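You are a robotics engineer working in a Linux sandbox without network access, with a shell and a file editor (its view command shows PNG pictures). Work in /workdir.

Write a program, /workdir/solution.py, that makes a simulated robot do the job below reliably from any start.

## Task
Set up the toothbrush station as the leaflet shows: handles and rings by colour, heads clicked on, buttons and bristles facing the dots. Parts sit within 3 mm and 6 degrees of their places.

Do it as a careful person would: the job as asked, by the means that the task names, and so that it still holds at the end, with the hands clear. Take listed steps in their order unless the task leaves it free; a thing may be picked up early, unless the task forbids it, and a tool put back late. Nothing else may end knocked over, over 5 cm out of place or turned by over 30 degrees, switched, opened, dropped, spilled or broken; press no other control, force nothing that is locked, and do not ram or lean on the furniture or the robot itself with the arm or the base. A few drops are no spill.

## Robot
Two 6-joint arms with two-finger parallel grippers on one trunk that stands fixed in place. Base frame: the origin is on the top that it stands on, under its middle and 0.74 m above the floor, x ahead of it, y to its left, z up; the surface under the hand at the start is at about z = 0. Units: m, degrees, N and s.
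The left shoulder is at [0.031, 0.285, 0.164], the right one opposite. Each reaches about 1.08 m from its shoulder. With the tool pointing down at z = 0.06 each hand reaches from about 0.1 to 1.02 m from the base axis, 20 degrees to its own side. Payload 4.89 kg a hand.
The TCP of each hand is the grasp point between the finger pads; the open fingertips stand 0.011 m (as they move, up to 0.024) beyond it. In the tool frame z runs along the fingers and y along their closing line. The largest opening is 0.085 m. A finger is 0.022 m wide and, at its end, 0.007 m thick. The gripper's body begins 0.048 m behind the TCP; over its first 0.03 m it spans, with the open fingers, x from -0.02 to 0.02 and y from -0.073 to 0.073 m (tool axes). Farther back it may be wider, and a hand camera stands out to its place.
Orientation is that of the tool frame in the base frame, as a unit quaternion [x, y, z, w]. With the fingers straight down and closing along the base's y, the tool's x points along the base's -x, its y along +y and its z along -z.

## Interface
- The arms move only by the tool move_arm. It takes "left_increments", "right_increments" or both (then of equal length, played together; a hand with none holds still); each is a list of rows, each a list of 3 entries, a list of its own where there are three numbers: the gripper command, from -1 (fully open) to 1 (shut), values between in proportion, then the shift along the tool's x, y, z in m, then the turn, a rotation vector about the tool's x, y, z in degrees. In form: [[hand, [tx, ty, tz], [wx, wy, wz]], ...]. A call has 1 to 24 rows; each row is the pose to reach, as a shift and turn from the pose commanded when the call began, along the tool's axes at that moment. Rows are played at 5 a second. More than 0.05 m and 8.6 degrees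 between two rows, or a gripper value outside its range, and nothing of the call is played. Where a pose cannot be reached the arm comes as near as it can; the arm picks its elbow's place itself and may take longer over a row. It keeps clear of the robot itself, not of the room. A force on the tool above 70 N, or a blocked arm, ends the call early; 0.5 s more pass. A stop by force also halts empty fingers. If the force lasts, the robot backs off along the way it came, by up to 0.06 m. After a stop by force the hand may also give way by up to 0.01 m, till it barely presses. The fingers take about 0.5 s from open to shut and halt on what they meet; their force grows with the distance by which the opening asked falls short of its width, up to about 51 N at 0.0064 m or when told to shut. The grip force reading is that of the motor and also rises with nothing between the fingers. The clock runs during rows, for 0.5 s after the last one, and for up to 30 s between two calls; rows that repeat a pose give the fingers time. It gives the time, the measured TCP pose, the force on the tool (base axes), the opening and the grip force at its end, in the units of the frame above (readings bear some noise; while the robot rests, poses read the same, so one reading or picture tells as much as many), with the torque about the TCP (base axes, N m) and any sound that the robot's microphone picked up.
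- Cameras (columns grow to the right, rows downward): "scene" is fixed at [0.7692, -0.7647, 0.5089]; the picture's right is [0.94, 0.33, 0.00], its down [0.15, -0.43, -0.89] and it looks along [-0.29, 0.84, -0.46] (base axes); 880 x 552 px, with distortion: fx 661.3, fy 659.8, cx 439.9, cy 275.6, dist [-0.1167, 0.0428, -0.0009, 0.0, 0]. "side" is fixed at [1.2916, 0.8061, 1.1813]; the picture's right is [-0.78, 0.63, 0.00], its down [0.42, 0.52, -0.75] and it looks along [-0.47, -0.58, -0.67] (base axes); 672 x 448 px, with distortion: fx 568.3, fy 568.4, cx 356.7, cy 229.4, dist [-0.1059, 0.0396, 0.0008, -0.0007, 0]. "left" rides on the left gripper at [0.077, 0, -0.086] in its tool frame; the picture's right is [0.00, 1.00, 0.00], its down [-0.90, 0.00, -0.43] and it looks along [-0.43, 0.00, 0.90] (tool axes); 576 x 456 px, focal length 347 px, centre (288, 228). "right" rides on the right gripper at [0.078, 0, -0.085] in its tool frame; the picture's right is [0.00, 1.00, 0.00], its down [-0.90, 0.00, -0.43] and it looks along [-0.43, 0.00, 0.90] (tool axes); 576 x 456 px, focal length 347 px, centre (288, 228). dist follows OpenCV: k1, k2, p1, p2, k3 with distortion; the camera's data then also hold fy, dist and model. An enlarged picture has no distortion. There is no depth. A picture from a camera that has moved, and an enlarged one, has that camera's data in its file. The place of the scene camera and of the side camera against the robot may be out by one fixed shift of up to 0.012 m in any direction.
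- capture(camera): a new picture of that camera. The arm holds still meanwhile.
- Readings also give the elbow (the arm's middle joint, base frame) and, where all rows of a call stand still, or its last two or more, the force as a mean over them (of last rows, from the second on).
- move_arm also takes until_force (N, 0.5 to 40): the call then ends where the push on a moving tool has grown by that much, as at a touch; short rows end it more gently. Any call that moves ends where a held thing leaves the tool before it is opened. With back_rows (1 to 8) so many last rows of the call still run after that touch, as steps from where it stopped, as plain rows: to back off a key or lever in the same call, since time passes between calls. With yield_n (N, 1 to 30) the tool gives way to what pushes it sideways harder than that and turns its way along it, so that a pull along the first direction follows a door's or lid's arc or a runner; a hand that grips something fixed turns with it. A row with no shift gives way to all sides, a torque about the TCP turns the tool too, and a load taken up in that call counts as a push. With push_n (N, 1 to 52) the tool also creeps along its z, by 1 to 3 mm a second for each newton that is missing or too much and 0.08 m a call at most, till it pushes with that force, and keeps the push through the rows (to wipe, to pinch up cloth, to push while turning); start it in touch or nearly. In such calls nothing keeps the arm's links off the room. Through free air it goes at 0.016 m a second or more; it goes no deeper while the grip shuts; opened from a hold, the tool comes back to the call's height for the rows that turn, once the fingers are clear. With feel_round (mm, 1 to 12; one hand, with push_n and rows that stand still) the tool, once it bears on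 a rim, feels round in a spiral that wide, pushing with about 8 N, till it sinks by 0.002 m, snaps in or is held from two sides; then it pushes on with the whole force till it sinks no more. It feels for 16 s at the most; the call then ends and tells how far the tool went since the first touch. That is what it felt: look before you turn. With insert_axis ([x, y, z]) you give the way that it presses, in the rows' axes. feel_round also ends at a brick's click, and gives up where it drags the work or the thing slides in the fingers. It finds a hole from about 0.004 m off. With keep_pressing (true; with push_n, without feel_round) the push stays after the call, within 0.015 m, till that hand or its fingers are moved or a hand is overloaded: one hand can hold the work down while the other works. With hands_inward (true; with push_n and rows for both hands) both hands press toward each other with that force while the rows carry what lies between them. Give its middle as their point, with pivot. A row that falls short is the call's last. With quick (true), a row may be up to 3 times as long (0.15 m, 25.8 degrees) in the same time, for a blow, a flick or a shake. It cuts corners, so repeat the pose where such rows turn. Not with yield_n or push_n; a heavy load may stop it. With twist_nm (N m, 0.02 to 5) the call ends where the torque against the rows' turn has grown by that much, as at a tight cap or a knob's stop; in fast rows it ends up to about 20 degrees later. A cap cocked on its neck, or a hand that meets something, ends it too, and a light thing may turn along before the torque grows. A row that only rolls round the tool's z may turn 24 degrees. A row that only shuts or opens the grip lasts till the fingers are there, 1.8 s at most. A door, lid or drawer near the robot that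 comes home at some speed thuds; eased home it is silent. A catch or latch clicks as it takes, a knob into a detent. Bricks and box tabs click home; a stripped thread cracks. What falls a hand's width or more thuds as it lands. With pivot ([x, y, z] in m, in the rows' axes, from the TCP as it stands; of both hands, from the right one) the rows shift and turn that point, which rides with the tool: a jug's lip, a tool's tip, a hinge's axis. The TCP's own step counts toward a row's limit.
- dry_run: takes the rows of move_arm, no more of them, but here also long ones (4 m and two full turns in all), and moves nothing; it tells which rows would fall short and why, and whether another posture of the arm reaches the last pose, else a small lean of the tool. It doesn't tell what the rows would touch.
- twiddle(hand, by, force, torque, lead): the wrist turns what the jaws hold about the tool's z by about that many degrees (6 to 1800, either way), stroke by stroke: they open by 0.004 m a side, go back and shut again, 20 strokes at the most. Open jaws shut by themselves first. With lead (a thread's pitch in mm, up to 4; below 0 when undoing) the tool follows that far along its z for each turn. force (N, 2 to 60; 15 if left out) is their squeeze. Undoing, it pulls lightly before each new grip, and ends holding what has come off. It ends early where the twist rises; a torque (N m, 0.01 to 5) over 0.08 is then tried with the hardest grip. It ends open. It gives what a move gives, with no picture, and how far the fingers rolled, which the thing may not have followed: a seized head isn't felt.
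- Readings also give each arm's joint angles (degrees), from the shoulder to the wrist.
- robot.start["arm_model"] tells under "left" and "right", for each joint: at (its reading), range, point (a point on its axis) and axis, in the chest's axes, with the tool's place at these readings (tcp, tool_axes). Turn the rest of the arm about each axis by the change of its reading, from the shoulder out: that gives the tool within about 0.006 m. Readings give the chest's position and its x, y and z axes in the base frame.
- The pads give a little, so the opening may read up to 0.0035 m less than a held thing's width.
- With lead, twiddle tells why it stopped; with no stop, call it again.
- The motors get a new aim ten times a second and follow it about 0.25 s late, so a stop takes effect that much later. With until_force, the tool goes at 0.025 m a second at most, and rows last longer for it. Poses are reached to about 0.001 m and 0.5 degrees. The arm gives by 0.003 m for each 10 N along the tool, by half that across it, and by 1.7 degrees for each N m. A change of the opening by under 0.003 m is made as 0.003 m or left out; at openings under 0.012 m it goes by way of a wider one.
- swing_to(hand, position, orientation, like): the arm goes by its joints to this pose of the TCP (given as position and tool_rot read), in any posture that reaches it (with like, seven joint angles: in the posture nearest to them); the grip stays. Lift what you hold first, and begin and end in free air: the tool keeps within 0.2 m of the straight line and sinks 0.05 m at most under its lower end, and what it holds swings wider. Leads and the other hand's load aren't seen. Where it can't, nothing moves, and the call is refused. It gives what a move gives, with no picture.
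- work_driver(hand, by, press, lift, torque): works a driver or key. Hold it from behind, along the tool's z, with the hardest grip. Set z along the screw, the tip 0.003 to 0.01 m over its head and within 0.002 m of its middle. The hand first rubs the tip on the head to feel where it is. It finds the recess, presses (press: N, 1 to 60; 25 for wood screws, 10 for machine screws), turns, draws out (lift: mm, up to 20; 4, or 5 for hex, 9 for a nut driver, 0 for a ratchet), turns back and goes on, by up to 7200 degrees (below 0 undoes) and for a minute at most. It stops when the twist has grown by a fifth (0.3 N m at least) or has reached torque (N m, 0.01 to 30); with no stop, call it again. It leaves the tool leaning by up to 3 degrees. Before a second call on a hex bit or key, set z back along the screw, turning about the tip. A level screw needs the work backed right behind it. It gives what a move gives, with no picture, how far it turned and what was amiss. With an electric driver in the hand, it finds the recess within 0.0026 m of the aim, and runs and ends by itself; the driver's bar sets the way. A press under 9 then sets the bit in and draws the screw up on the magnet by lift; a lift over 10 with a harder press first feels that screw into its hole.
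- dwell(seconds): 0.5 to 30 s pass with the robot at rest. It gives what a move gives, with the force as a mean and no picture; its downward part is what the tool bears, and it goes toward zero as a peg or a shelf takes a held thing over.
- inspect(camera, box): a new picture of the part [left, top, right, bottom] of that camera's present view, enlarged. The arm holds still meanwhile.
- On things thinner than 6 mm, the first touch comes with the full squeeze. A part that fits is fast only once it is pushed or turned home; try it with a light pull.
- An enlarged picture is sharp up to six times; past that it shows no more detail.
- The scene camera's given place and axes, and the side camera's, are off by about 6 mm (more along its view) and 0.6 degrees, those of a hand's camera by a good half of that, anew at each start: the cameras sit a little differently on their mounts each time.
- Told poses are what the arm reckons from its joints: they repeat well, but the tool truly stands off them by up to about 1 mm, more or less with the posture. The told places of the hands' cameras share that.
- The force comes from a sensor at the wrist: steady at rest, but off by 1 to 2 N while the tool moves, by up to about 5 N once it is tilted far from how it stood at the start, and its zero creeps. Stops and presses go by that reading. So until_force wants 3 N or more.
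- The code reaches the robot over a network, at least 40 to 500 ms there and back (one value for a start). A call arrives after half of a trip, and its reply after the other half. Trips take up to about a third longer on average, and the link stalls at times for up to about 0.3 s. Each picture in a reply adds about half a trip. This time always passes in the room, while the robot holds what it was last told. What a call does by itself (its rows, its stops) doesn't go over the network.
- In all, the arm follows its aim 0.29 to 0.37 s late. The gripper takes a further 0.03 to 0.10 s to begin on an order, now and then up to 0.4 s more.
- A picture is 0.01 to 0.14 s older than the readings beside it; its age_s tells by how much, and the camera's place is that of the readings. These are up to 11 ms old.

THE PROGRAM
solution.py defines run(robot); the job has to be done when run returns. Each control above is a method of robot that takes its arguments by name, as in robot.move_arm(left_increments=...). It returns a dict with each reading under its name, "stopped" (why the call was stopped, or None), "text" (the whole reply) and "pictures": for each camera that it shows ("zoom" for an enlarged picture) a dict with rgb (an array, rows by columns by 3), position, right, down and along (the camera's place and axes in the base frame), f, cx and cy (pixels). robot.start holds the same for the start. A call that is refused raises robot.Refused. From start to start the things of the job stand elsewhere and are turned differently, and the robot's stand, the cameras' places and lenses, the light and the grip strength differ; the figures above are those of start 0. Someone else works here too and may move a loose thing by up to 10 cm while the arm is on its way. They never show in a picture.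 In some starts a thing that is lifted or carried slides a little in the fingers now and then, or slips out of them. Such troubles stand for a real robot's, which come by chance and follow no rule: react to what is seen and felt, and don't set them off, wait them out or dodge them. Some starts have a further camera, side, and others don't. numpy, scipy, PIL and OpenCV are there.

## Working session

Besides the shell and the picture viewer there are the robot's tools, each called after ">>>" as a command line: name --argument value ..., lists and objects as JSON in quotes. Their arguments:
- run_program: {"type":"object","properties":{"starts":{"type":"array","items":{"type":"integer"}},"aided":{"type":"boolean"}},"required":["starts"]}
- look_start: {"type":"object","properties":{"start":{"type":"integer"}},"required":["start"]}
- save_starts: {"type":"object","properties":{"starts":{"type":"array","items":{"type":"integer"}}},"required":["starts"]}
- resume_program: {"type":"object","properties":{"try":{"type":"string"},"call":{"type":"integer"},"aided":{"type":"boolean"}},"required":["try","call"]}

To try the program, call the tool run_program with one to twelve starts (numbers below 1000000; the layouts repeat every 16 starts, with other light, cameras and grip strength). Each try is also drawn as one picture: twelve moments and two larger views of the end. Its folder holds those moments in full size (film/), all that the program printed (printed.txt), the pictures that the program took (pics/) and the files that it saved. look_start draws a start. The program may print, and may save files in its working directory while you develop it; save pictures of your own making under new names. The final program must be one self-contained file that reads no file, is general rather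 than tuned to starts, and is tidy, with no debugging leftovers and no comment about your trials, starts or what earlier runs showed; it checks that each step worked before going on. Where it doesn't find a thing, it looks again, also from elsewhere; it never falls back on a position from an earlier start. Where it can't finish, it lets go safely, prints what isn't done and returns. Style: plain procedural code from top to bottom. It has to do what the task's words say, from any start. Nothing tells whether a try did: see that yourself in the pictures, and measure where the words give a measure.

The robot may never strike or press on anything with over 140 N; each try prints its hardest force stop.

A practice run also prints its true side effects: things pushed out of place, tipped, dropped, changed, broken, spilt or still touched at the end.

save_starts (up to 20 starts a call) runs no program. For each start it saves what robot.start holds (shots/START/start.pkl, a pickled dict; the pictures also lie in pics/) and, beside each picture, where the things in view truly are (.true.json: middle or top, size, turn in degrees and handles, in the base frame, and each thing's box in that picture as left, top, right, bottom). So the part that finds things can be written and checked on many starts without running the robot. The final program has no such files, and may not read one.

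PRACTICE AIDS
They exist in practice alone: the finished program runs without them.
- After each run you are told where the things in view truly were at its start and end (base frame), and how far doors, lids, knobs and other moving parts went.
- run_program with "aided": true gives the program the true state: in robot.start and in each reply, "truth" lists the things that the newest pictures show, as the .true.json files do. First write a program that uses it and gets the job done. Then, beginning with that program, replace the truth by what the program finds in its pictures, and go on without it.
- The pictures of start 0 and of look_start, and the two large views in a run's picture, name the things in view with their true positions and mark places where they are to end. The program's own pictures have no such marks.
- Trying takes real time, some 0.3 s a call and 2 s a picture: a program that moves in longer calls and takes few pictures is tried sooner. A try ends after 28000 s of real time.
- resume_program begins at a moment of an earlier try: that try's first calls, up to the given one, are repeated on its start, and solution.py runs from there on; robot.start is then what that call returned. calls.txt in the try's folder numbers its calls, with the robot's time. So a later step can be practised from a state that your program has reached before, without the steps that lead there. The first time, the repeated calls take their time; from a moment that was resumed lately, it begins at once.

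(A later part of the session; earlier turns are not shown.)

```bash
cd /workdir && ls && cat build.sh && wc -l src/* && cat src/a_head.py src/b_arm.py
```

```text
__pycache__
an.py
build.sh
debug.py
delta0.npy
dev.py
gm.py
lib.py
m1.png
m2.png
main.py
main_v1.py
mont.py
ov.py
pics
runs
shape.py
shots
solution.py
src
start0
# usage: build.sh [drops dict] | final
cd /workdir; cat src/*.py > main.py
if [ "$1" = final ]; then cp main.py solution.py; else
python3 - "$1" <<'P'
import sys
open('solution.py','w').write(open('main.py').read()+open('debug.py').read().replace('__DROPS__',sys.argv[1] or '{}'))
P
fi
python3 -m py_compile solution.py && wc -l main.py
  225 src/a_head.py
  181 src/b_arm.py
  269 src/c_pictures.py
  154 src/d_stand.py
  134 src/e_parts.py
  139 src/f_hand.py
  269 src/g_job.py
 1371 total
"""Set up the toothbrush station: handles into the stand, rings on, heads clicked on.

The right hand does the work and finds everything with its own camera. Poses are 4 x 4
matrices in the base frame. A part's own frame has its origin in the middle of its foot,
z along its axis and x toward its button or bristles. A step whose check fails raises
RuntimeError; the hand then lets go safely, looks over the board again and starts it anew.
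"""
from itertools import product

import cv2
import numpy as np
from numpy.linalg import inv, norm
from scipy.optimize import least_squares
from scipy.spatial import ConvexHull, cKDTree
from scipy.spatial.transform import Rotation

# The kit, in metres.
BOARD_Z = 0.008
PEG_Z = 0.014
DECK_Z = 0.024
RIM_Z = 0.042
BOARD_HALF = np.array([0.165, 0.34])
SOCKET_PITCH = 0.06
DOT_AHEAD = 0.0313
HEIGHT = {"handle": 0.151, "ring": 0.008, "head": 0.077}
RADIUS = {"handle": 0.013, "ring": 0.0095, "head": 0.0075}
SEAT_HEIGHT = {"handle": 0.0, "ring": 0.125, "head": 0.133}
HOLDER = {"handle": "cup", "ring": "peg", "head": "pin"}

# Hue, its tolerance and the least saturation of each colour.
COLOURS = {"teal": (172, 26, 0.25), "pink": (338, 22, 0.18),
           "yellow": (53, 16, 0.36), "purple": (275, 28, 0.22)}

# How each part is gripped: the fingertips' height on it, the width there and the opening on the way.
TIPS_AT = {"handle": 0.0835, "ring": 0.0015, "head": 0.0535}
LYING_TIPS_AT = {"handle": 0.04, "ring": 0.002, "head": 0.01}
WIDTH = {"handle": 0.025, "ring": 0.0187, "head": 0.011}
OPENING = {"handle": 0.042, "ring": 0.034, "head": 0.03}

# How it is put on: the side from which the camera watches (degrees from the dots), and the
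# heights over its seat at which it is lined up and at which it first meets the seat's edge.
WATCH_FROM = {"handle": -90, "ring": -90, "head": 0}
HOVER = {"handle": 0.045, "ring": 0.041, "head": 0.044}
ENTRY = {"handle": 0.018, "ring": 0.008, "head": 0.018}
ATTEMPTS = 8

# The robot.
FULL_OPENING = 0.085
PAD_HALF = 0.011
CRUISE_Z = 0.28
UP = np.array([0.0, 0.0, 1.0])

cell = {}


def require(condition, trouble):
    if not condition:
        raise RuntimeError(trouble)


# ---------------------------------------------------------------- geometry

def frame(shift=(0, 0, 0), turn=(0, 0, 0)):
    pose = np.eye(4)
    pose[:3, :3] = Rotation.from_rotvec(turn, degrees=True).as_matrix()
    pose[:3, 3] = shift
    return pose


def upright(place, yaw=0.0):
    return frame(place, (0, 0, yaw))


def downward(place, yaw=0.0):
    return upright(place, yaw) @ frame(turn=(0, 180, 0))


def from_axes(place, x, z):
    """The pose with this z axis whose x axis comes nearest to the given one."""
    y = unit(np.cross(z, x))
    pose = np.eye(4)
    pose[:3] = np.column_stack([np.cross(y, z), y, z, place])
    return pose


def shifted(pose, shift):
    moved = pose.copy()
    moved[:3, 3] += shift
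    return moved


def lifted(pose, rise):
    return shifted(pose, (0, 0, rise))


def raised(pose, z):
    return lifted(pose, z - pose[2, 3])


def spun(pose, angle):
    return pose @ frame(turn=(0, 0, angle))


def transform(pose, points):
    return np.asarray(points, float) @ pose[:3, :3].T + pose[:3, 3]


def turn_of(pose):
    return Rotation.from_matrix(pose[:3, :3]).as_rotvec(degrees=True)


def bearing_of(vector):
    return np.degrees(np.arctan2(vector[1], vector[0]))


def yaw_of(pose):
    return bearing_of(pose[:3, 0])


def tilt_of(pose):
    return np.degrees(np.arccos(np.clip(pose[2, 2], -1, 1)))


def heading(angle):
    return np.array([np.cos(np.radians(angle)), np.sin(np.radians(angle)), 0.0])


def unit(vector):
    return vector / norm(vector)


def wrap(angle):
    return (angle + 180) % 360 - 180


def ramp(value, zero, one):
    return np.clip((value - zero) / (one - zero), 0, 1)


def lattice(xs, ys, z=0.0):
    """A grid of points at one height, with rows along y and columns along x."""
    return np.dstack([*np.meshgrid(xs, ys), np.full((len(ys), len(xs)), z)])


# ---------------------------------------------------------------- shapes

def lathe(*profile):
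    """Points on a solid of revolution, from (radius, height) pairs in mm."""
    a = np.linspace(0, 2 * np.pi, 48, endpoint=False)
    return np.vstack([np.c_[r * np.cos(a), r * np.sin(a), np.full(48, z)] for r, z in profile]) / 1000


def block(xs, ys, zs, rounding=0.0):
    """Points on a box given by its spans in mm, with rounded edges."""
    corners = np.array(list(product(xs, ys, zs)), float)
    corners -= rounding * np.sign(corners - corners.mean(0))
    ball = lathe(*[(np.cos(a), np.sin(a)) for a in np.linspace(-np.pi / 2, np.pi / 2, 7)])[::4] * 1000
    return np.unique((corners[:, None] + rounding * ball).reshape(-1, 3), axis=0) / 1000


def skin(pieces, spacing):
    """Points spread over the faces of convex pieces."""
    random, points = np.random.default_rng(0), list(pieces)
    for piece in pieces:
        faces = piece[ConvexHull(piece).simplices]
        areas = norm(np.cross(faces[:, 1] - faces[:, 0], faces[:, 2] - faces[:, 0]), axis=1) / 2
        chosen = random.choice(len(faces), int(1.5 * areas.sum() / spacing ** 2), p=areas / areas.sum())
        points.append(np.einsum("nk,nkd->nd", random.dirichlet((1, 1, 1), len(chosen)), faces[chosen]))
    return np.vstack(points)


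BODY = lathe((12, 0), (13, 1), (13, 80), (10.5, 123.6), (9.1, 125))
COLLAR = lathe((5.5, 125), (5.5, 131.8), (4.3, 133))
COLLAR_TOP = COLLAR[48:]
SHAFT = lathe((2, 133), (2, 150), (1, 151))
BUTTON, BUTTON_FACE, BUTTON_BAND = (transform(frame((0, 0, 0.075), (0, 90, 0)), lathe(*profile)) for profile in
                                    (((5.5, 12.5), (5.5, 14.2)), ((2, 14.2), (4, 14.2)), ((7.8, 12),)))
RING = lathe((9, 0), (9.5, 0.5), (9.5, 7.5), (9, 8))
RING_ON = RING + (0, 0, SEAT_HEIGHT["ring"])
COLLAR_WALL = lathe((5.5, 128.5))[np.arange(-5, 6)]
OVER_RING = lathe((8.5, 138.5))[[19, 20, 21, 27, 28, 29]]
FOOT = lathe((7.5, 0), (7.5, 20), (3.3, 42))
NECK = lathe((3.3, 42), (3.3, 55))
PLATE = block((-2.75, 2.75), (-5.75, 5.75), (55, 77), 2.2)
BRISTLES = block((2, 11.5), (-4.5, 4.5), (57, 75))
BRUSH = lathe((13, 54), (13, 78))
SOCKETS = np.array([(0, (index - 1.5) * SOCKET_PITCH, 0) for index in range(4)])
DOTS = SOCKETS + (DOT_AHEAD, 0, 0)

# Each thing is a union of convex pieces. "ringed" is a handle with its ring on.
PIECES = {"handle": [BODY, COLLAR, SHAFT], "ringed": [BODY, RING_ON, SHAFT], "ring": [RING],
          "head": [FOOT, NECK, PLATE, BRISTLES],
          "stand": [block((-37, 43), (-125, 125), (-16, 0))]
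          + [lathe((18, 0), (18, 18)) + place for place in SOCKETS]
          + [lathe((7.5, 0), (7.5, 0.1)) + place for place in DOTS],
          "cup": [lathe((18.5, 0), (18.5, 12))], "peg": [lathe((8, 0), (8, 6)), lathe((4, 6), (4, 12))],
          "pin": [lathe((1.5, 0), (1.5, 10))]}
SKIN = {kind: skin(pieces, 0.002) for kind, pieces in PIECES.items()}

# Room left round the board for what stands there: the leaflet behind it, lower things at its ends.
KEEP_OUT = skin([np.vstack([block((-400, -178), (-340, 340), (-8, -7)), block((-400, -330), (-340, 340), (271, 272))]),
                 block((-300, -50), (-500, -352), (-8, 82)), block((-300, -50), (400, 500), (-8, 32))], 0.008)


def solids_of(thing):
    return [transform(thing["pose"], piece) for piece in PIECES[thing["kind"]]]


def middle_of(thing):
    return transform(thing["pose"], PIECES[thing["kind"]][0].mean(0))


def is_lying(pose):
    return tilt_of(pose) > 40


def on_board(points, beyond=0.0):
    local = transform(inv(cell["board"]), points)
    return np.all(np.abs(local[..., :2]) < BOARD_HALF + beyond, -1)


def forget(thing):
    cell["things"] = [other for other in cell["things"] if other is not thing]


# ---------------------------------------------------------------- the arm and the room it needs

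def arm_at(place, direction):
    """For a tool at this place and direction: the shoulder's swing, the wrist's middle and its second axis."""
    wrist = place - 0.242 * direction
    outward = wrist - cell["shoulder"]
    swing = bearing_of(outward) - np.degrees(np.arcsin(0.127 / max(norm(outward[:2]), 0.2)))
    return swing, wrist, unit(np.cross(direction, heading(swing + 90)))


def roll_of(pose):
    """The angle of the wrist's last joint."""
    ahead = arm_at(pose[:3, 3], pose[:3, 2])[2]
    return bearing_of(-ahead @ pose[:3, :3])


def rolled(place, direction, roll):
    return spun(from_axes(place, -arm_at(place, direction)[2], direction), -roll)


def arm_joints(pose):
    """The wrist's middle, its two other joints and the elbow, or None where the arm can't take the pose."""
    swing, wrist, ahead = arm_at(pose[:3, 3], pose[:3, 2])
    second = wrist - 0.1 * ahead
    first = second - 0.127 * heading(swing + 90)
    outward = first - cell["shoulder"]
    reach = norm(outward)
    if swing < cell["least_swing"] or abs(roll_of(pose)) > 174 or tilt_of(pose) < 115 or not 0.22 < reach < 0.79:
        return None
    rise = np.arcsin(outward[2] / reach) + np.arccos((0.425 ** 2 + reach ** 2 - 0.392 ** 2) / (0.85 * reach))
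    return wrist, second, first, cell["shoulder"] + 0.425 * (np.cos(rise) * heading(swing) + (0, 0, np.sin(rise)))


def tip_of(opening):
    """How far the fingertips stand beyond the TCP."""
    return np.sqrt(0.0575 ** 2 - (opening / 2 - 0.0055) ** 2) - 0.033


def beads(start, end, count, radius, xs=(0,)):
    return [(x + dx, y, z, radius) for x, y, z in np.linspace(start, end, count) for dx in xs]


def hand_balls(opening):
    """Balls (x, y, z, radius) that fill the gripper, its camera and the wrist's last link, in the tool frame."""
    half, tip = 500 * opening, 1000 * tip_of(opening)
    finger = np.array(beads((0, half, tip), (0, half + 7, tip), 3, 0, (-11, -6, 0, 6, 11))
                      + beads((0, half + 3.5, tip - 3.5), (0, half + 3.5, tip - 34), 7, 3.8, (-7.5, 0, 7.5))
                      + beads((0, half + 8, tip - 22), (0, half + 25, tip - 51), 5, 6, (-7, 7))
                      + beads((0, half + 25, tip - 51), (0, 60, -80), 4, 9, (-6, 6))
                      + beads((0, half + 8, tip - 45), (0, 13, -77), 4, 5, (-14, 0, 14)))
    body = beads((0, 0, -108), (0, 0, -240), 5, 44) + [(80, 0, -96, 28), (-50, 0, -105, 28)]
    return np.vstack([finger, finger * (1, -1, 1, 1), body]) / 1000


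def obstacles(part=None):
    """All that is known to be in the way, but for this part and what the hand holds."""
    points = [transform(thing["pose"], SKIN[thing["kind"]]) for thing in cell["things"]
              if thing is not part and thing is not cell["load"]]
    return cKDTree(np.vstack(points + [transform(cell["board"], KEEP_OUT)]), balanced_tree=False)


def is_free(tree, pose, balls, margin):
    """Whether the arm can take the pose with so much room round itself and these balls of the tool frame."""
    joints = arm_joints(pose)
    if joints is None:
        return False
    arm = np.array(beads(*joints[:2], 3, 0.052) + beads(*joints[1:3], 3, 0.052) + beads(*joints[2:], 7, 0.048))
    places, radii = np.vstack([transform(pose, balls[:, :3]), arm[:, :3]]), np.r_[balls[:, 3], arm[:, 3]]
    if np.any(places[:, 2] - radii < BOARD_Z * on_board(places, 0.003) + np.where(radii > 0.02, 0.01, 0.0005)):
        return False
    return all(np.all(tree.query(places[group], distance_upper_bound=radii[group].max() + margin)[0]
                      >= radii[group] + margin) for group in (radii < 0.02, radii >= 0.02))


# ---------------------------------------------------------------- moving

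def tool_pose(hand="right"):
    pose = np.eye(4)
    pose[:3, :3] = Rotation.from_quat(cell["reply"][hand + "_tool_rot"]).as_matrix()
    pose[:3, 3] = cell["reply"][hand + "_position"]
    return pose


def width():
    return cell["reply"]["right_width"]


def play(poses, **options):
    """One call of move_arm through the given poses; False if it was stopped or fell short."""
    grip = float(np.clip(1 - 2 * cell["opening"] / FULL_OPENING, -1, 1))
    steps = [inv(cell["aim"]) @ pose for pose in poses]
    rows = [[grip, step[:3, 3].tolist(), turn_of(step).tolist()] for step in steps]
    reply = cell["reply"] = cell["robot"].move_arm(right_increments=rows, **options)
    arrived = not reply["stopped"] and "out of reach" not in reply["text"]
    cell["aim"] = poses[-1] if arrived else tool_pose()
    cell["snapped"] = cell["snapped"] or "snap" in reply["text"]
    part = cell["load"]
    if part:
        part["pose"] = tool_pose() @ cell["held"]
        if "left the tool" in reply["text"] or width() < 0.7 * cell["gripped"]:
            cell["load"] = None
            forget(part)
            raise RuntimeError("it slipped out of the fingers")
    return arrived


def between(start, goal, share):
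    """The pose so far along the straight way, with the wrist's last joint kept within its range."""
    place, direction = ((1 - share) * start[:3, column] + share * goal[:3, column] for column in (3, 2))
    return rolled(place, unit(direction), (1 - share) * roll_of(start) + share * roll_of(goal))


def path(start, goals, step):
    poses = []
    for goal in goals:
        marks = [between(start, goal, share) for share in np.linspace(0, 1, 9)]
        turning = 8 * max(norm(turn_of(inv(a) @ b)) for a, b in zip(marks, marks[1:]))
        count = int(max(norm(goal[:3, 3] - start[:3, 3]) / step, turning / 7.5) + 0.99)
        poses += [between(start, goal, k / count) for k in range(1, count + 1)]
        start = goal
    return poses


def move(*goals, step=0.04, **options):
    """Go through the goals along straight lines; False if the arm was stopped on the way."""
    poses = path(cell["aim"], goals, step) + [goals[-1]]
    for first in range(0, len(poses), 24):
        if not play(poses[first:first + 24], **options):
            return False
    if abs(cell["reply"]["right_contact_force"][2]) < 3:
        error = inv(cell["aim"]) @ tool_pose()
        cell["aim"] = cell["aim"] @ frame(0.3 * error[:3, 3], 0.3 * turn_of(error))
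    return True


def travel(goal, descend=True):
    """Go up, across and down to the goal; what is held goes no higher than it has to, with room to slide."""
    start, part, tree = cell["aim"], cell["load"], obstacles()
    balls = hand_balls(max(width(), cell["opening"]))
    lowest, detours = max(start[2, 3], goal[2, 3]), [(0, 0)]
    if part:
        points = transform(cell["held"], np.vstack([SKIN[part["kind"]][::7] - sag * UP for sag in (0, 0.012)]))
        balls = np.vstack([balls, np.c_[points, np.full(len(points), 0.003)]])
        detours += [(x, y) for x, y in product((-0.1, -0.05, 0, 0.05, 0.1), repeat=2) if x or y]
    else:
        lowest = max(lowest, CRUISE_Z)
    routes = sorted(product(np.arange(0, 0.3, 0.02), detours), key=lambda route: 2 * route[0] + norm(route[1]))
    for rise, detour in routes:
        ends = raised(start, lowest + rise), raised(goal, lowest + rise)
        via = shifted(between(*ends, 0.5), (*detour, 0))
        if part and not on_board(via[:3, 3], -0.05) and any(detour):
            continue
        if all(is_free(tree, pose, balls, 0.012) for pose in path(ends[0], [via, ends[1]], 0.015)[2:]):
            way = [ends[0], via, ends[1]] + [goal] * descend
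            return require(move(*way, step=0.02 if part else 0.04), "the arm was stopped on its way")
    raise RuntimeError("there is no free way for the arm")


def settle(goal, within=0.0004):
    """Nudge the tool until it truly stands over the goal."""
    for _ in range(4):
        error = (goal[:3, 3] - tool_pose()[:3, 3]) * (1, 1, 0)
        if norm(error) < within:
            break
        play([shifted(cell["aim"], 0.7 * error)] * 2)


def set_opening(opening):
    cell["opening"] = opening
    play([cell["aim"]] * 2)


def park_left_hand():
    """Take the idle hand up and out to its own side."""
    start = tool_pose("left")
    way = np.array([0.42, 0.5, 0.42]) - start[:3, 3]
    rows = [[-1.0, ((way * (share, share, min(1, 3 * share))) @ start[:3, :3]).tolist(), [0, 0, 0]]
            for share in np.linspace(0, 1, 25)[1:]]
    cell["reply"] = cell["robot"].move_arm(left_increments=rows)
```

```bash
cd /workdir && cat src/c_pictures.py src/d_stand.py
```

```text
# ---------------------------------------------------------------- pictures

def camera_pose(picture):
    return from_axes(picture["position"], picture["right"], unit(np.array(picture["along"], float)))


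def make_view(picture):
    tool = camera_pose(picture) @ inv(cell["told_mount"])
    return {"tool": tool, "camera": tool @ cell["mount"], "f": picture["f"], "rgb": picture["rgb"],
            "centre": np.array([picture["cx"], picture["cy"]]) - 0.5, "gain": cell["gain"],
            "opening": width(), "maps": {}}


def project(view, points):
    local = (np.asarray(points, float) - view["camera"][:3, 3]) @ view["camera"][:3, :3]
    return view["centre"] + view["f"] * local[..., :2] / np.maximum(local[..., 2:], 0.005)


def backproject(view, pixels, z):
    flat = (np.asarray(pixels, float) - view["centre"]) / view["f"]
    rays = np.concatenate([flat, np.ones(flat.shape[:-1] + (1,))], -1) @ view["camera"][:3, :3].T
    eye = view["camera"][:3, 3]
    return eye + rays * (z - eye[2]) / np.minimum(rays[..., 2:], -0.05)


def pixel_size(view, place):
    return norm(place - view["camera"][:3, 3]) / view["f"]


def view_from(tool):
    """The lens and pose of the whole picture for a tool pose."""
    picture = cell["robot"].start["pictures"]["right"]
    return {"camera": tool @ cell["mount"], "f": picture["f"], "centre": np.array([picture["cx"], picture["cy"]]),
            "size": np.array(picture["rgb"].shape[1::-1], float)}


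def look(points=None, margin=0.012):
    """A picture of the hand's camera, enlarged on the given points if there are any."""
    if points is not None:
        whole = view_from(tool_pose())
        pixels, pad = project(whole, points), margin / pixel_size(whole, np.mean(points, 0))
        low, high = pixels.min(0) - pad, pixels.max(0) + pad
        share = max(np.max((high - low) / whole["size"]), 1 / 6)
        if share < 0.9:
            corner = np.clip((low + high - share * whole["size"]) / 2, 0, (1 - share) * whole["size"])
            box = [int(value) for value in (*corner, *(corner + share * whole["size"]))]
            return make_view(cell["robot"].inspect(camera="right", box=box)["pictures"]["zoom"])
    return make_view(cell["robot"].capture(camera="right")["pictures"]["right"])


def stand_off(place, bearing, slant, height=CRUISE_Z):
    """Put the camera where it sees the place from about this bearing, slant degrees off the vertical."""
    offset = cell["mount"][:3, 3]
    rise = height - offset[2] - place[2]
    tree, balls = obstacles(), hand_balls(max(width(), cell["opening"]))
    turns = (0, 15, -15, 30, -30, 50, -50)
    options = product(turns + (75, -75, 110, -110), (1, 0.5), (0, 10, 20, 30), turns)
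    for aside, share, lean, turn in sorted(options, key=lambda o: 2 * abs(o[0]) - 80 * o[1] + o[2] + abs(o[3]) / 2):
        eye = place + rise * (np.tan(np.radians(share * slant)) * heading(bearing + aside) + (0, 0, 1))
        pose = frame(eye, (-lean, 0, 0)) @ downward((0, 0, 0), bearing + aside + 180 + turn) @ frame(-offset)
        view = view_from(pose)
        u, v = project(view, place) / view["size"]
        if 0.17 < u < 0.83 and 0.12 < v < 0.6 and is_free(tree, pose, balls, 0.02):
            return travel(pose)
    raise RuntimeError("the camera can't be brought there")


def sample(image, pixels, outside=0.0):
    pixels = np.asarray(pixels, np.float32)
    values = cv2.remap(image, pixels.reshape(len(pixels), -1, 2), None, cv2.INTER_LINEAR, borderValue=(outside,) * 3)
    return values.reshape(pixels.shape[:-1] + image.shape[2:])


def image_of(view):
    if "image" not in view["maps"]:
        view["maps"]["image"] = cv2.GaussianBlur(view["rgb"].astype(np.float32), (0, 0), 0.8) * view["gain"] / 255
    return view["maps"]["image"]


def blueness_of(view):
    """How blue each pixel is, as a share of how blue the board is in this picture."""
    image = image_of(view)
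    blueness = (image[..., 2] - image[..., 0]) / (image[..., 2] + image[..., 0] + 0.02)
    board = lattice(*[np.arange(-half, half, 0.008) for half in BOARD_HALF])
    values = sample(blueness, project(view, transform(cell["board"], board)))
    values = values[values > 0.4 * cell["blue"]]
    return blueness / (np.percentile(values, 35) if len(values) > 10 else cell["blue"])


def colour_map(view, colour):
    """How much each pixel looks like the colour, from 0 to 1."""
    if colour not in view["maps"]:
        hue, saturation, value = cv2.split(cv2.cvtColor(image_of(view), cv2.COLOR_RGB2HSV))
        if colour == "white":
            tinted = np.where(np.abs(wrap(hue - 220)) < 30, 0, ramp(saturation, 0.22, 0.36))
            likeness = ramp(blueness_of(view), 0.75, 0.25) * (1 - tinted) * ramp(value, 0.12, 0.22)
        elif colour == "blue":
            likeness = ramp(np.abs(wrap(hue - 220)), 25, 15) * ramp(blueness_of(view), 0.4, 0.7)
        else:
            middle, spread, least = COLOURS[colour]
            likeness = (ramp(np.abs(wrap(hue - middle)), spread + 5, spread - 5)
                        * ramp(saturation, least - 0.06, least + 0.06) * ramp(value, 0.04, 0.08))
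        view["maps"][colour] = likeness.astype(np.float32)
    return view["maps"][colour]


def paint(view, solids, grow=0):
    """The pixels that convex solids, given by points in the base frame, cover."""
    mask = np.zeros(view["rgb"].shape[:2], np.uint8)
    for solid in solids:
        hull = cv2.convexHull(np.clip(project(view, solid), -5000, 5000).astype(np.float32))
        cv2.fillConvexPoly(mask, np.round(hull * 16).astype(np.int32), 1, shift=4)
    return cv2.dilate(mask, np.ones((2 * grow + 1,) * 2, np.uint8)) if grow else mask


def fingers(view):
    half, tip = 500 * view["opening"], 1000 * tip_of(view["opening"]) + 1
    pieces = [block((-12, 12), (half - 0.5, half + 9), (tip - 40, tip)),
              block((-15, 15), (half + 6, half + 30), (-50, tip - 20))]
    return [transform(view["tool"], piece * (1, side, 1)) for piece in pieces for side in (1, -1)]


def blind(view, part):
    """The pixels that can tell nothing about a part: something hides it there, or has its colour."""
    eye, white, solids = view["camera"][:3, 3], part["colour"] == "white", []
    low = solids_of(part)[0][:, 2].min() < RIM_Z - 0.003
    for thing in cell["things"]:
        if thing is part or thing["kind"] == "pin":
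            continue
        if thing["kind"] in ("stand", "cup", "peg") and not white:
            solids += solids_of(thing)[thing["kind"] == "stand":] * int(low and thing["kind"] != "peg")
        elif white or thing["colour"] == part["colour"] or norm(middle_of(thing) - eye) < norm(middle_of(part) - eye):
            solids += solids_of(thing)
    mask = paint(view, solids, 2) | paint(view, fingers(view))
    if white:
        board = block(*[(-half, half) for half in 1000 * BOARD_HALF - 4], (0, 0))
        mask |= 1 - paint(view, [transform(cell["board"], board)])
    return mask


# ---------------------------------------------------------------- fitting shapes to pictures

def layers_of(view, kind, colour, pose):
    """What shows of a part, colour by colour: its pieces, their likeness and the pixels to leave out."""
    def covered(*pieces):
        return paint(view, [transform(pose, piece) for piece in pieces], 1)

    likeness = colour_map(view, colour)
    if kind == "button":
        return [([BUTTON], pale_map(view, colour, pose), 1 - covered(BODY, BUTTON))]
    if kind == "handle":
        return [([BODY], likeness, covered(COLLAR, SHAFT)), ([COLLAR], 1 - likeness, covered(SHAFT) | (1 - covered(BODY)))]
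    if kind == "ringed":
        return [([BODY, RING_ON], likeness, covered(SHAFT)), ([COLLAR_TOP], 1 - likeness, covered(SHAFT))]
    if kind == "head" and is_lying(pose):
        return [([FOOT, NECK], likeness, covered(BRUSH))]
    return [(PIECES[kind], likeness, 0)]


def pale_map(view, colour, pose):
    """How pale each pixel is against the body of the handle at this pose."""
    saturation = cv2.cvtColor(image_of(view), cv2.COLOR_RGB2HSV)[..., 1]
    body = (paint(view, [transform(pose, BODY)]) > 0) & (colour_map(view, colour) > 0.5)
    usual = np.median(saturation[body]) if body.any() else 0.5
    return ramp(saturation, 0.7 * usual, 0.35 * usual).astype(np.float32)


def outline(view, pieces, pose, hidden):
    """Points along the silhouette of a shape, in its own frame, and their outward normals."""
    points, normals = [], []
    for piece in pieces:
        pixels = project(view, transform(pose, piece))
        first = cv2.convexHull(pixels.astype(np.float32), returnPoints=False).ravel()
        second = np.roll(first, -1)
        sides = pixels[second] - pixels[first]
        lengths = norm(sides, axis=1) + 1e-9
        ends = np.cumsum(lengths)
        along = np.arange(0, ends[-1], max(2.0, ends[-1] / 250))
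        k = np.searchsorted(ends, along)
        share = 1 - (ends[k] - along) / lengths[k]
        points.append(piece[first[k]] + share[:, None] * (piece[second[k]] - piece[first[k]]))
        normals.append(sides[k, ::-1] * (1, -1) / lengths[k, None])
    points, normals = np.vstack(points), np.vstack(normals)
    pixels = project(view, transform(pose, points))
    own = paint(view, [transform(pose, piece) for piece in pieces])
    free = (sample(own, pixels + 2.5 * normals, 1) == 0) & (sample(hidden, pixels, 1) == 0)
    return points[free], normals[free]


def find_edges(view, likeness, pixels, normals, reach):
    """For each outline point, how far along its normal the picture's edge lies, and how clear it is."""
    steps = np.arange(-reach - 6, reach + 7)
    lines = pixels[:, None] + steps[:, None] * normals[:, None]
    total = np.cumsum(sample(likeness, lines), 1)
    k = np.arange(6, len(steps) - 6)
    drop = (total[:, k - 1] - total[:, k - 5] - total[:, k + 4] + total[:, k]) / 4
    drop *= sample(np.ones_like(likeness), lines[:, k + 4]) > 0.99
    best = np.argmax(drop * (1 - 0.4 * (steps[k] / reach) ** 2), 1)
    rows = np.arange(len(pixels))
    colours = sample(image_of(view), lines)
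    change = np.pad(norm(colours[:, 2:] - colours[:, :-2], axis=2), ((0, 0), (1, 1)))
    near = k[best][:, None] + np.arange(-2, 3)
    peak = near[rows, np.argmax(change[rows[:, None], near], 1)]
    before, at, after = (change[rows, peak + i] for i in (-1, 0, 1))
    fine = np.clip(0.5 * (after - before) / np.maximum(2 * at - before - after, 1e-6), -0.5, 0.5)
    return steps[peak] + fine, drop[rows, best]


def fit(views, part, pose, slack, reach=0.004, pivot=0.0, kind=None):
    """Refine a part's pose on its edges, searching so far from its outline.

    slack is how far it may shift (mm) and turn (degrees) in its own frame, about the point at
    height pivot on its axis. Returns the pose and the share of the outline that lies on an edge.
    """
    slack, x, centre = np.asarray(slack, float), np.zeros(6), np.array([0, 0, pivot])
    masks = [blind(view, part) for view in views]

    def placed(values):
        return pose @ frame(centre + values[:3] * slack[:3] / 1000, values[3:] * slack[3:]) @ frame(-centre)

    def misses(values):
        at = placed(values)
        return np.concatenate([np.sum((project(view, transform(at, points)) - edges) * normals, 1) / grain
                               for view, points, normals, edges, grain in matches])

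    for span in (reach, reach, reach / 2, 0.0015, 0.001, 0.001):
        now, matches, count = placed(x), [], 0
        for view, mask in zip(views, masks):
            scale = pixel_size(view, middle_of(dict(part, pose=now)))
            for pieces, likeness, hidden in layers_of(view, kind or part["kind"], part["colour"], now):
                points, normals = outline(view, pieces, now, mask | hidden)
                if len(points) > 0:
                    pixels = project(view, transform(now, points))
                    offsets, clarity = find_edges(view, likeness, pixels, normals, max(3, int(span / scale)))
                    edges, good = pixels + offsets[:, None] * normals, clarity > 0.25
                    count += len(points)
                    matches.append((view, points[good], normals[good], edges[good], max(0.5, 0.00012 / scale)))
        if sum(len(match[1]) for match in matches) < 12:
            return pose, 0.0
        for _ in range(5):
            miss = misses(x)
            slopes = np.column_stack([(misses(x + 1e-3 * e) - miss) / 1e-3 if free else 0 * miss
                                      for e, free in zip(np.eye(6), slack)])
            weights = 0.1 / (1 + (miss / max(1.0, 1.5 * np.median(np.abs(miss)))) ** 2 / 2) ** 2
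            x -= np.linalg.solve(slopes.T @ (weights[:, None] * slopes) + np.eye(6), slopes.T @ (weights * miss) + x)
    return placed(x), float(np.sum(np.abs(misses(x)) < 2.5) / count)


def overlap(views, masks, part, pose):
    """How well a part at this pose fills the patches of its colour and no more, up to 1."""
    pieces = PIECES[part["kind"]][:4 if part["kind"] == "head" else 1]
    solids = [transform(pose, piece) for piece in pieces]
    scores, shares = [], []
    for view, mask in zip(views, masks):
        low, high = (extreme(project(view, np.vstack(solids)), 0) for extreme in (np.min, np.max))
        band = max(2, int(0.003 / pixel_size(view, solids[0].mean(0))))
        if np.any(high < 0) or np.any(low > mask.shape[::-1]):
            continue
        box = tuple(slice(max(0, int(low[k]) - band), int(high[k]) + band + 2) for k in (1, 0))
        inside, seen, likeness = paint(view, solids)[box], 1 - mask[box], colour_map(view, part["colour"])[box]
        if not np.any(inside & seen):
            continue
        around = cv2.dilate(inside, np.ones((2 * band + 1,) * 2, np.uint8)) - inside
        area = sum(cv2.contourArea(cv2.convexHull(project(view, solid).astype(np.float32))) for solid in solids)
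        shares.append(min(1.0, np.sum(inside & seen) / area))
        scores.append(cv2.mean(likeness, inside & seen)[0] - cv2.mean(likeness, around & seen)[0])
    return float(np.average(scores, weights=shares) * ramp(max(shares), 0.15, 0.5)) if scores else 0.0


# ---------------------------------------------------------------- the stand, the board and the camera's mount

def chroma_of(patch):
    tint = patch / (patch.sum(2, keepdims=True) + 0.05)
    return tint, norm(tint - tint.mean(2, keepdims=True), axis=2).astype(np.float32)


def dot_contrast(chroma, spacing):
    """How much more colourful a dot-sized disc is than the band round it, on a map seen from above."""
    cells = np.arange(-0.011, 0.0111, spacing)
    radius = norm(lattice(cells, cells), axis=2)
    disc, rim = radius < 0.0055, (radius > 0.008) & (radius < 0.0105)
    return cv2.filter2D(chroma, -1, disc / disc.sum() - rim / rim.sum())


def read_dot(view, place, reach):
    """The pixel of the dot within reach of the place and the name of its colour, or None."""
    grid = lattice(*[np.arange(-72, 73) * 0.00025] * 2)
    radius = norm(grid, axis=2)
    for search in (reach, 0.002):
        patch = sample(image_of(view), project(view, place + grid), np.nan)
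        if np.isnan(patch[radius < 0.009]).any():
            return None
        tint, chroma = chroma_of(np.nan_to_num(patch))
        best = np.unravel_index(np.argmax(np.where(radius <= search, dot_contrast(chroma, 0.00025), -1)), radius.shape)
        place = place + grid[best]
    disc, rim, gap = radius < 0.0055, (radius > 0.008) & (radius < 0.0105), (radius > 0.0078) & (radius < 0.0085)
    inner, outer = np.median(tint[disc], 0), np.median(tint[rim], 0)
    if norm(inner - outer) < 0.012:
        return None
    share = ramp((tint - outer) @ (inner - outer) / norm(inner - outer) ** 2, 0.3, 0.7) * (radius < 0.0085)
    if share[disc].mean() < 0.85 or share[gap].mean() > 0.25:
        return None
    middle = place - grid[best] + np.sum(grid * share[..., None], (0, 1)) / share.sum()
    hue = cv2.cvtColor(np.float32([[inner / outer]]), cv2.COLOR_RGB2HSV)[0, 0, 0]
    return project(view, middle), min(COLOURS, key=lambda colour: abs(wrap(hue - COLOURS[colour][0])))


def stand_from_dots(views, stand, reach):
    """The stand's pose from the dots near where they are expected, or None if under two show."""
    found = [(index, backproject(view, dot[0], DECK_Z)) for view in views
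             for index, place in enumerate(transform(stand, DOTS))
             if (dot := read_dot(view, place, reach)) and cell["colours"][index] in (None, dot[1])]
    if len({index for index, _ in found}) < 2:
        return None

    def misses(x):
        places = transform(upright((x[0], x[1], DECK_Z), x[2]), DOTS)
        return np.concatenate([places[index] - seen for index, seen in found])

    best = least_squares(misses, [*stand[:2, 3], yaw_of(stand)], loss="soft_l1", f_scale=0.0003, x_scale=[1, 1, 500])
    return upright((*best.x[:2], DECK_Z), best.x[2]) if np.median(np.abs(best.fun)) < 0.002 else None


def spot_stand(view):
    """The stand shows as four coloured dots in a row along the edge of a bright slab; None if it doesn't."""
    grid = lattice(np.arange(0.25, 0.85, 0.001), np.arange(-0.55, 0.45, 0.001), DECK_Z)
    top = sample(image_of(view), project(view, grid))
    brightness = cv2.blur(top.min(2), (15, 15))
    dots = dot_contrast(chroma_of(top)[1], 0.001) * cv2.erode(top.max(2), np.ones((19, 19), np.uint8))
    peaks = np.argwhere((dots == cv2.dilate(dots, np.ones((15, 15), np.uint8))) & (dots > 0.004))
    peaks = sorted(peaks, key=lambda peak: -dots[tuple(peak)])[:25]
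    guesses = [upright(grid[tuple(peak)], yaw) @ frame(-dot) for peak, dot, yaw in product(peaks, DOTS[::3], range(0, 360, 2))]
    if not guesses:
        return None
    probes = np.vstack([DOTS, SOCKETS + (-0.026, 0.015, 0), SOCKETS + (0.088, 0.015, 0)])
    cells = (np.array([transform(guess, probes) for guess in guesses]) - grid[0, 0])[..., :2] * 1000
    light = sample(brightness, cells[:, 4:])
    scores = np.sort(sample(cv2.dilate(dots, np.ones((3, 3), np.uint8)), cells[:, :4]), 1) @ (1, 3, 0.2, 0.2)
    best = np.argmax(scores * (np.median(light[:, :4], 1) > 1.2 * np.median(light[:, 4:], 1)))
    return stand_from_dots([view], guesses[best], 0.006)


def set_stand(pose):
    """Note the stand's pose; if it has moved, what is fitted on it has gone along."""
    stand = cell["stand"]
    if norm(transform(pose, DOTS) - transform(stand["pose"], DOTS), axis=1).max() > 0.002:
        for thing in cell["things"]:
            if "seat" in thing:
                thing["pose"] = pose @ inv(stand["pose"]) @ thing["pose"]
    stand["pose"] = pose


def find_stand():
    for x, y, yaw in ((0.47, -0.08, 0), (0.5, -0.2, 20), (0.5, 0.06, -20), (0.53, -0.12, 90), (0.55, -0.05, 160)):
        require(move(raised(cell["aim"], 0.35), downward((x, y, 0.35), yaw)), "the arm was stopped on its way")
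        pose = spot_stand(look())
        if pose is not None:
            return pose
    raise RuntimeError("the stand can't be found")


def find_board(views):
    """Slide a rectangle of the board's size to where it covers the most blue."""
    spacing, stand = 0.002, cell["stand"]["pose"]
    grid = lattice(np.arange(-0.35, 0.3, spacing), np.arange(-0.5, 0.5, spacing), BOARD_Z - DECK_Z)
    pixels = [project(view, transform(stand, grid)) for view in views]
    votes = sum(sample(colour_map(view, "blue") - 0.5, at) * (1 - sample(paint(view, fingers(view)), at))
                for view, at in zip(views, pixels))
    cover = cv2.blur(np.clip(votes, -0.5, 0.5), tuple(int(cells) for cells in 2 * BOARD_HALF / spacing),
                     borderType=cv2.BORDER_CONSTANT)
    cell["board"] = stand @ frame(grid[np.unravel_index(np.argmax(cover), cover.shape)])


def calibrate(turned):
    """Find the camera's true mount, its white balance and the dots' colours from views round the stand."""
    stand = find_stand()
    cell["board"] = stand @ frame((-0.03, 0, BOARD_Z - DECK_Z))
    views, sightings = [], []
    for turn, slant, height in ((-90, 12, 0.28), (-45, 22, 0.25), (0, 8, 0.22), (0, 20, 0.32),
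                                (45, 12, 0.25), (90, 22, 0.28), (170, 18, 0.25)):
        stand_off(stand[:3, 3], yaw_of(stand) + 180 + turn + turned, slant, height)
        view = look(transform(stand, DOTS), 0.03)
        views.append(view)
        seen = stand_from_dots([view], stand, 0.016)
        if seen is not None:
            sightings += [(view, index, *dot) for index, place in enumerate(transform(seen, DOTS))
                          if (dot := read_dot(view, place, 0.004))]
    votes = np.array([[sum((i, name) == (index, colour) for _, i, _, name in sightings) for colour in COLOURS]
                      for index in range(4)])
    require(len(sightings) >= 12 and len(set(votes.argmax(1))) == 4, "the dots on the stand can't be made out")

    def mount(x):
        return cell["told_mount"] @ frame(x[:3] / 1000, x[3:6] / 10)

    def pose(x):
        return upright((x[6] / 1000, x[7] / 1000, DECK_Z), x[8] / 5)

    def misses(x):
        places = transform(pose(x), DOTS)
        return np.concatenate([(project(dict(view, camera=view["tool"] @ mount(x)), places[index]) - pixel)
                               * 350 / view["f"] for view, index, pixel, _ in sightings] + [x[:6] * 0.02])

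    start = np.r_[np.zeros(6), stand[:2, 3] * 1000, yaw_of(stand) * 5]
    best = least_squares(misses, least_squares(misses, start).x, loss="soft_l1", f_scale=0.2)
    require(np.percentile(np.abs(best.fun), 85) < 0.6, "the views of the stand don't agree")
    cell["mount"], cell["stand"]["pose"] = mount(best.x), pose(best.x)

    def colours_at(xs, z):
        points = transform(pose(best.x), lattice(xs, (-0.115, -0.06, 0, 0.06, 0.115), z).reshape(-1, 3))
        values = np.vstack([sample(image_of(view), project(dict(view, camera=view["tool"] @ cell["mount"]), points))
                            / view["gain"] for view in views])
        return values[(values.max(1) < 0.97) & (values.min(1) > 0.02)]

    whites = colours_at((-0.028, 0.024), 0)
    whites = whites[whites.min(1) > 0.35]
    if len(whites) > 3:
        cell["gain"] = np.clip(np.median(whites.mean(1, keepdims=True) / whites, 0), 0.85, 1.15).astype(np.float32)
    red, _, blue = (colours_at((-0.06, 0.065), BOARD_Z - DECK_Z) * cell["gain"]).T
    if len(red) > 3:
        cell["blue"] = max(0.08, np.median((blue - red) / (blue + red + 0.02)))
    cell["colours"] = [list(COLOURS)[k] for k in votes.argmax(1)]
```

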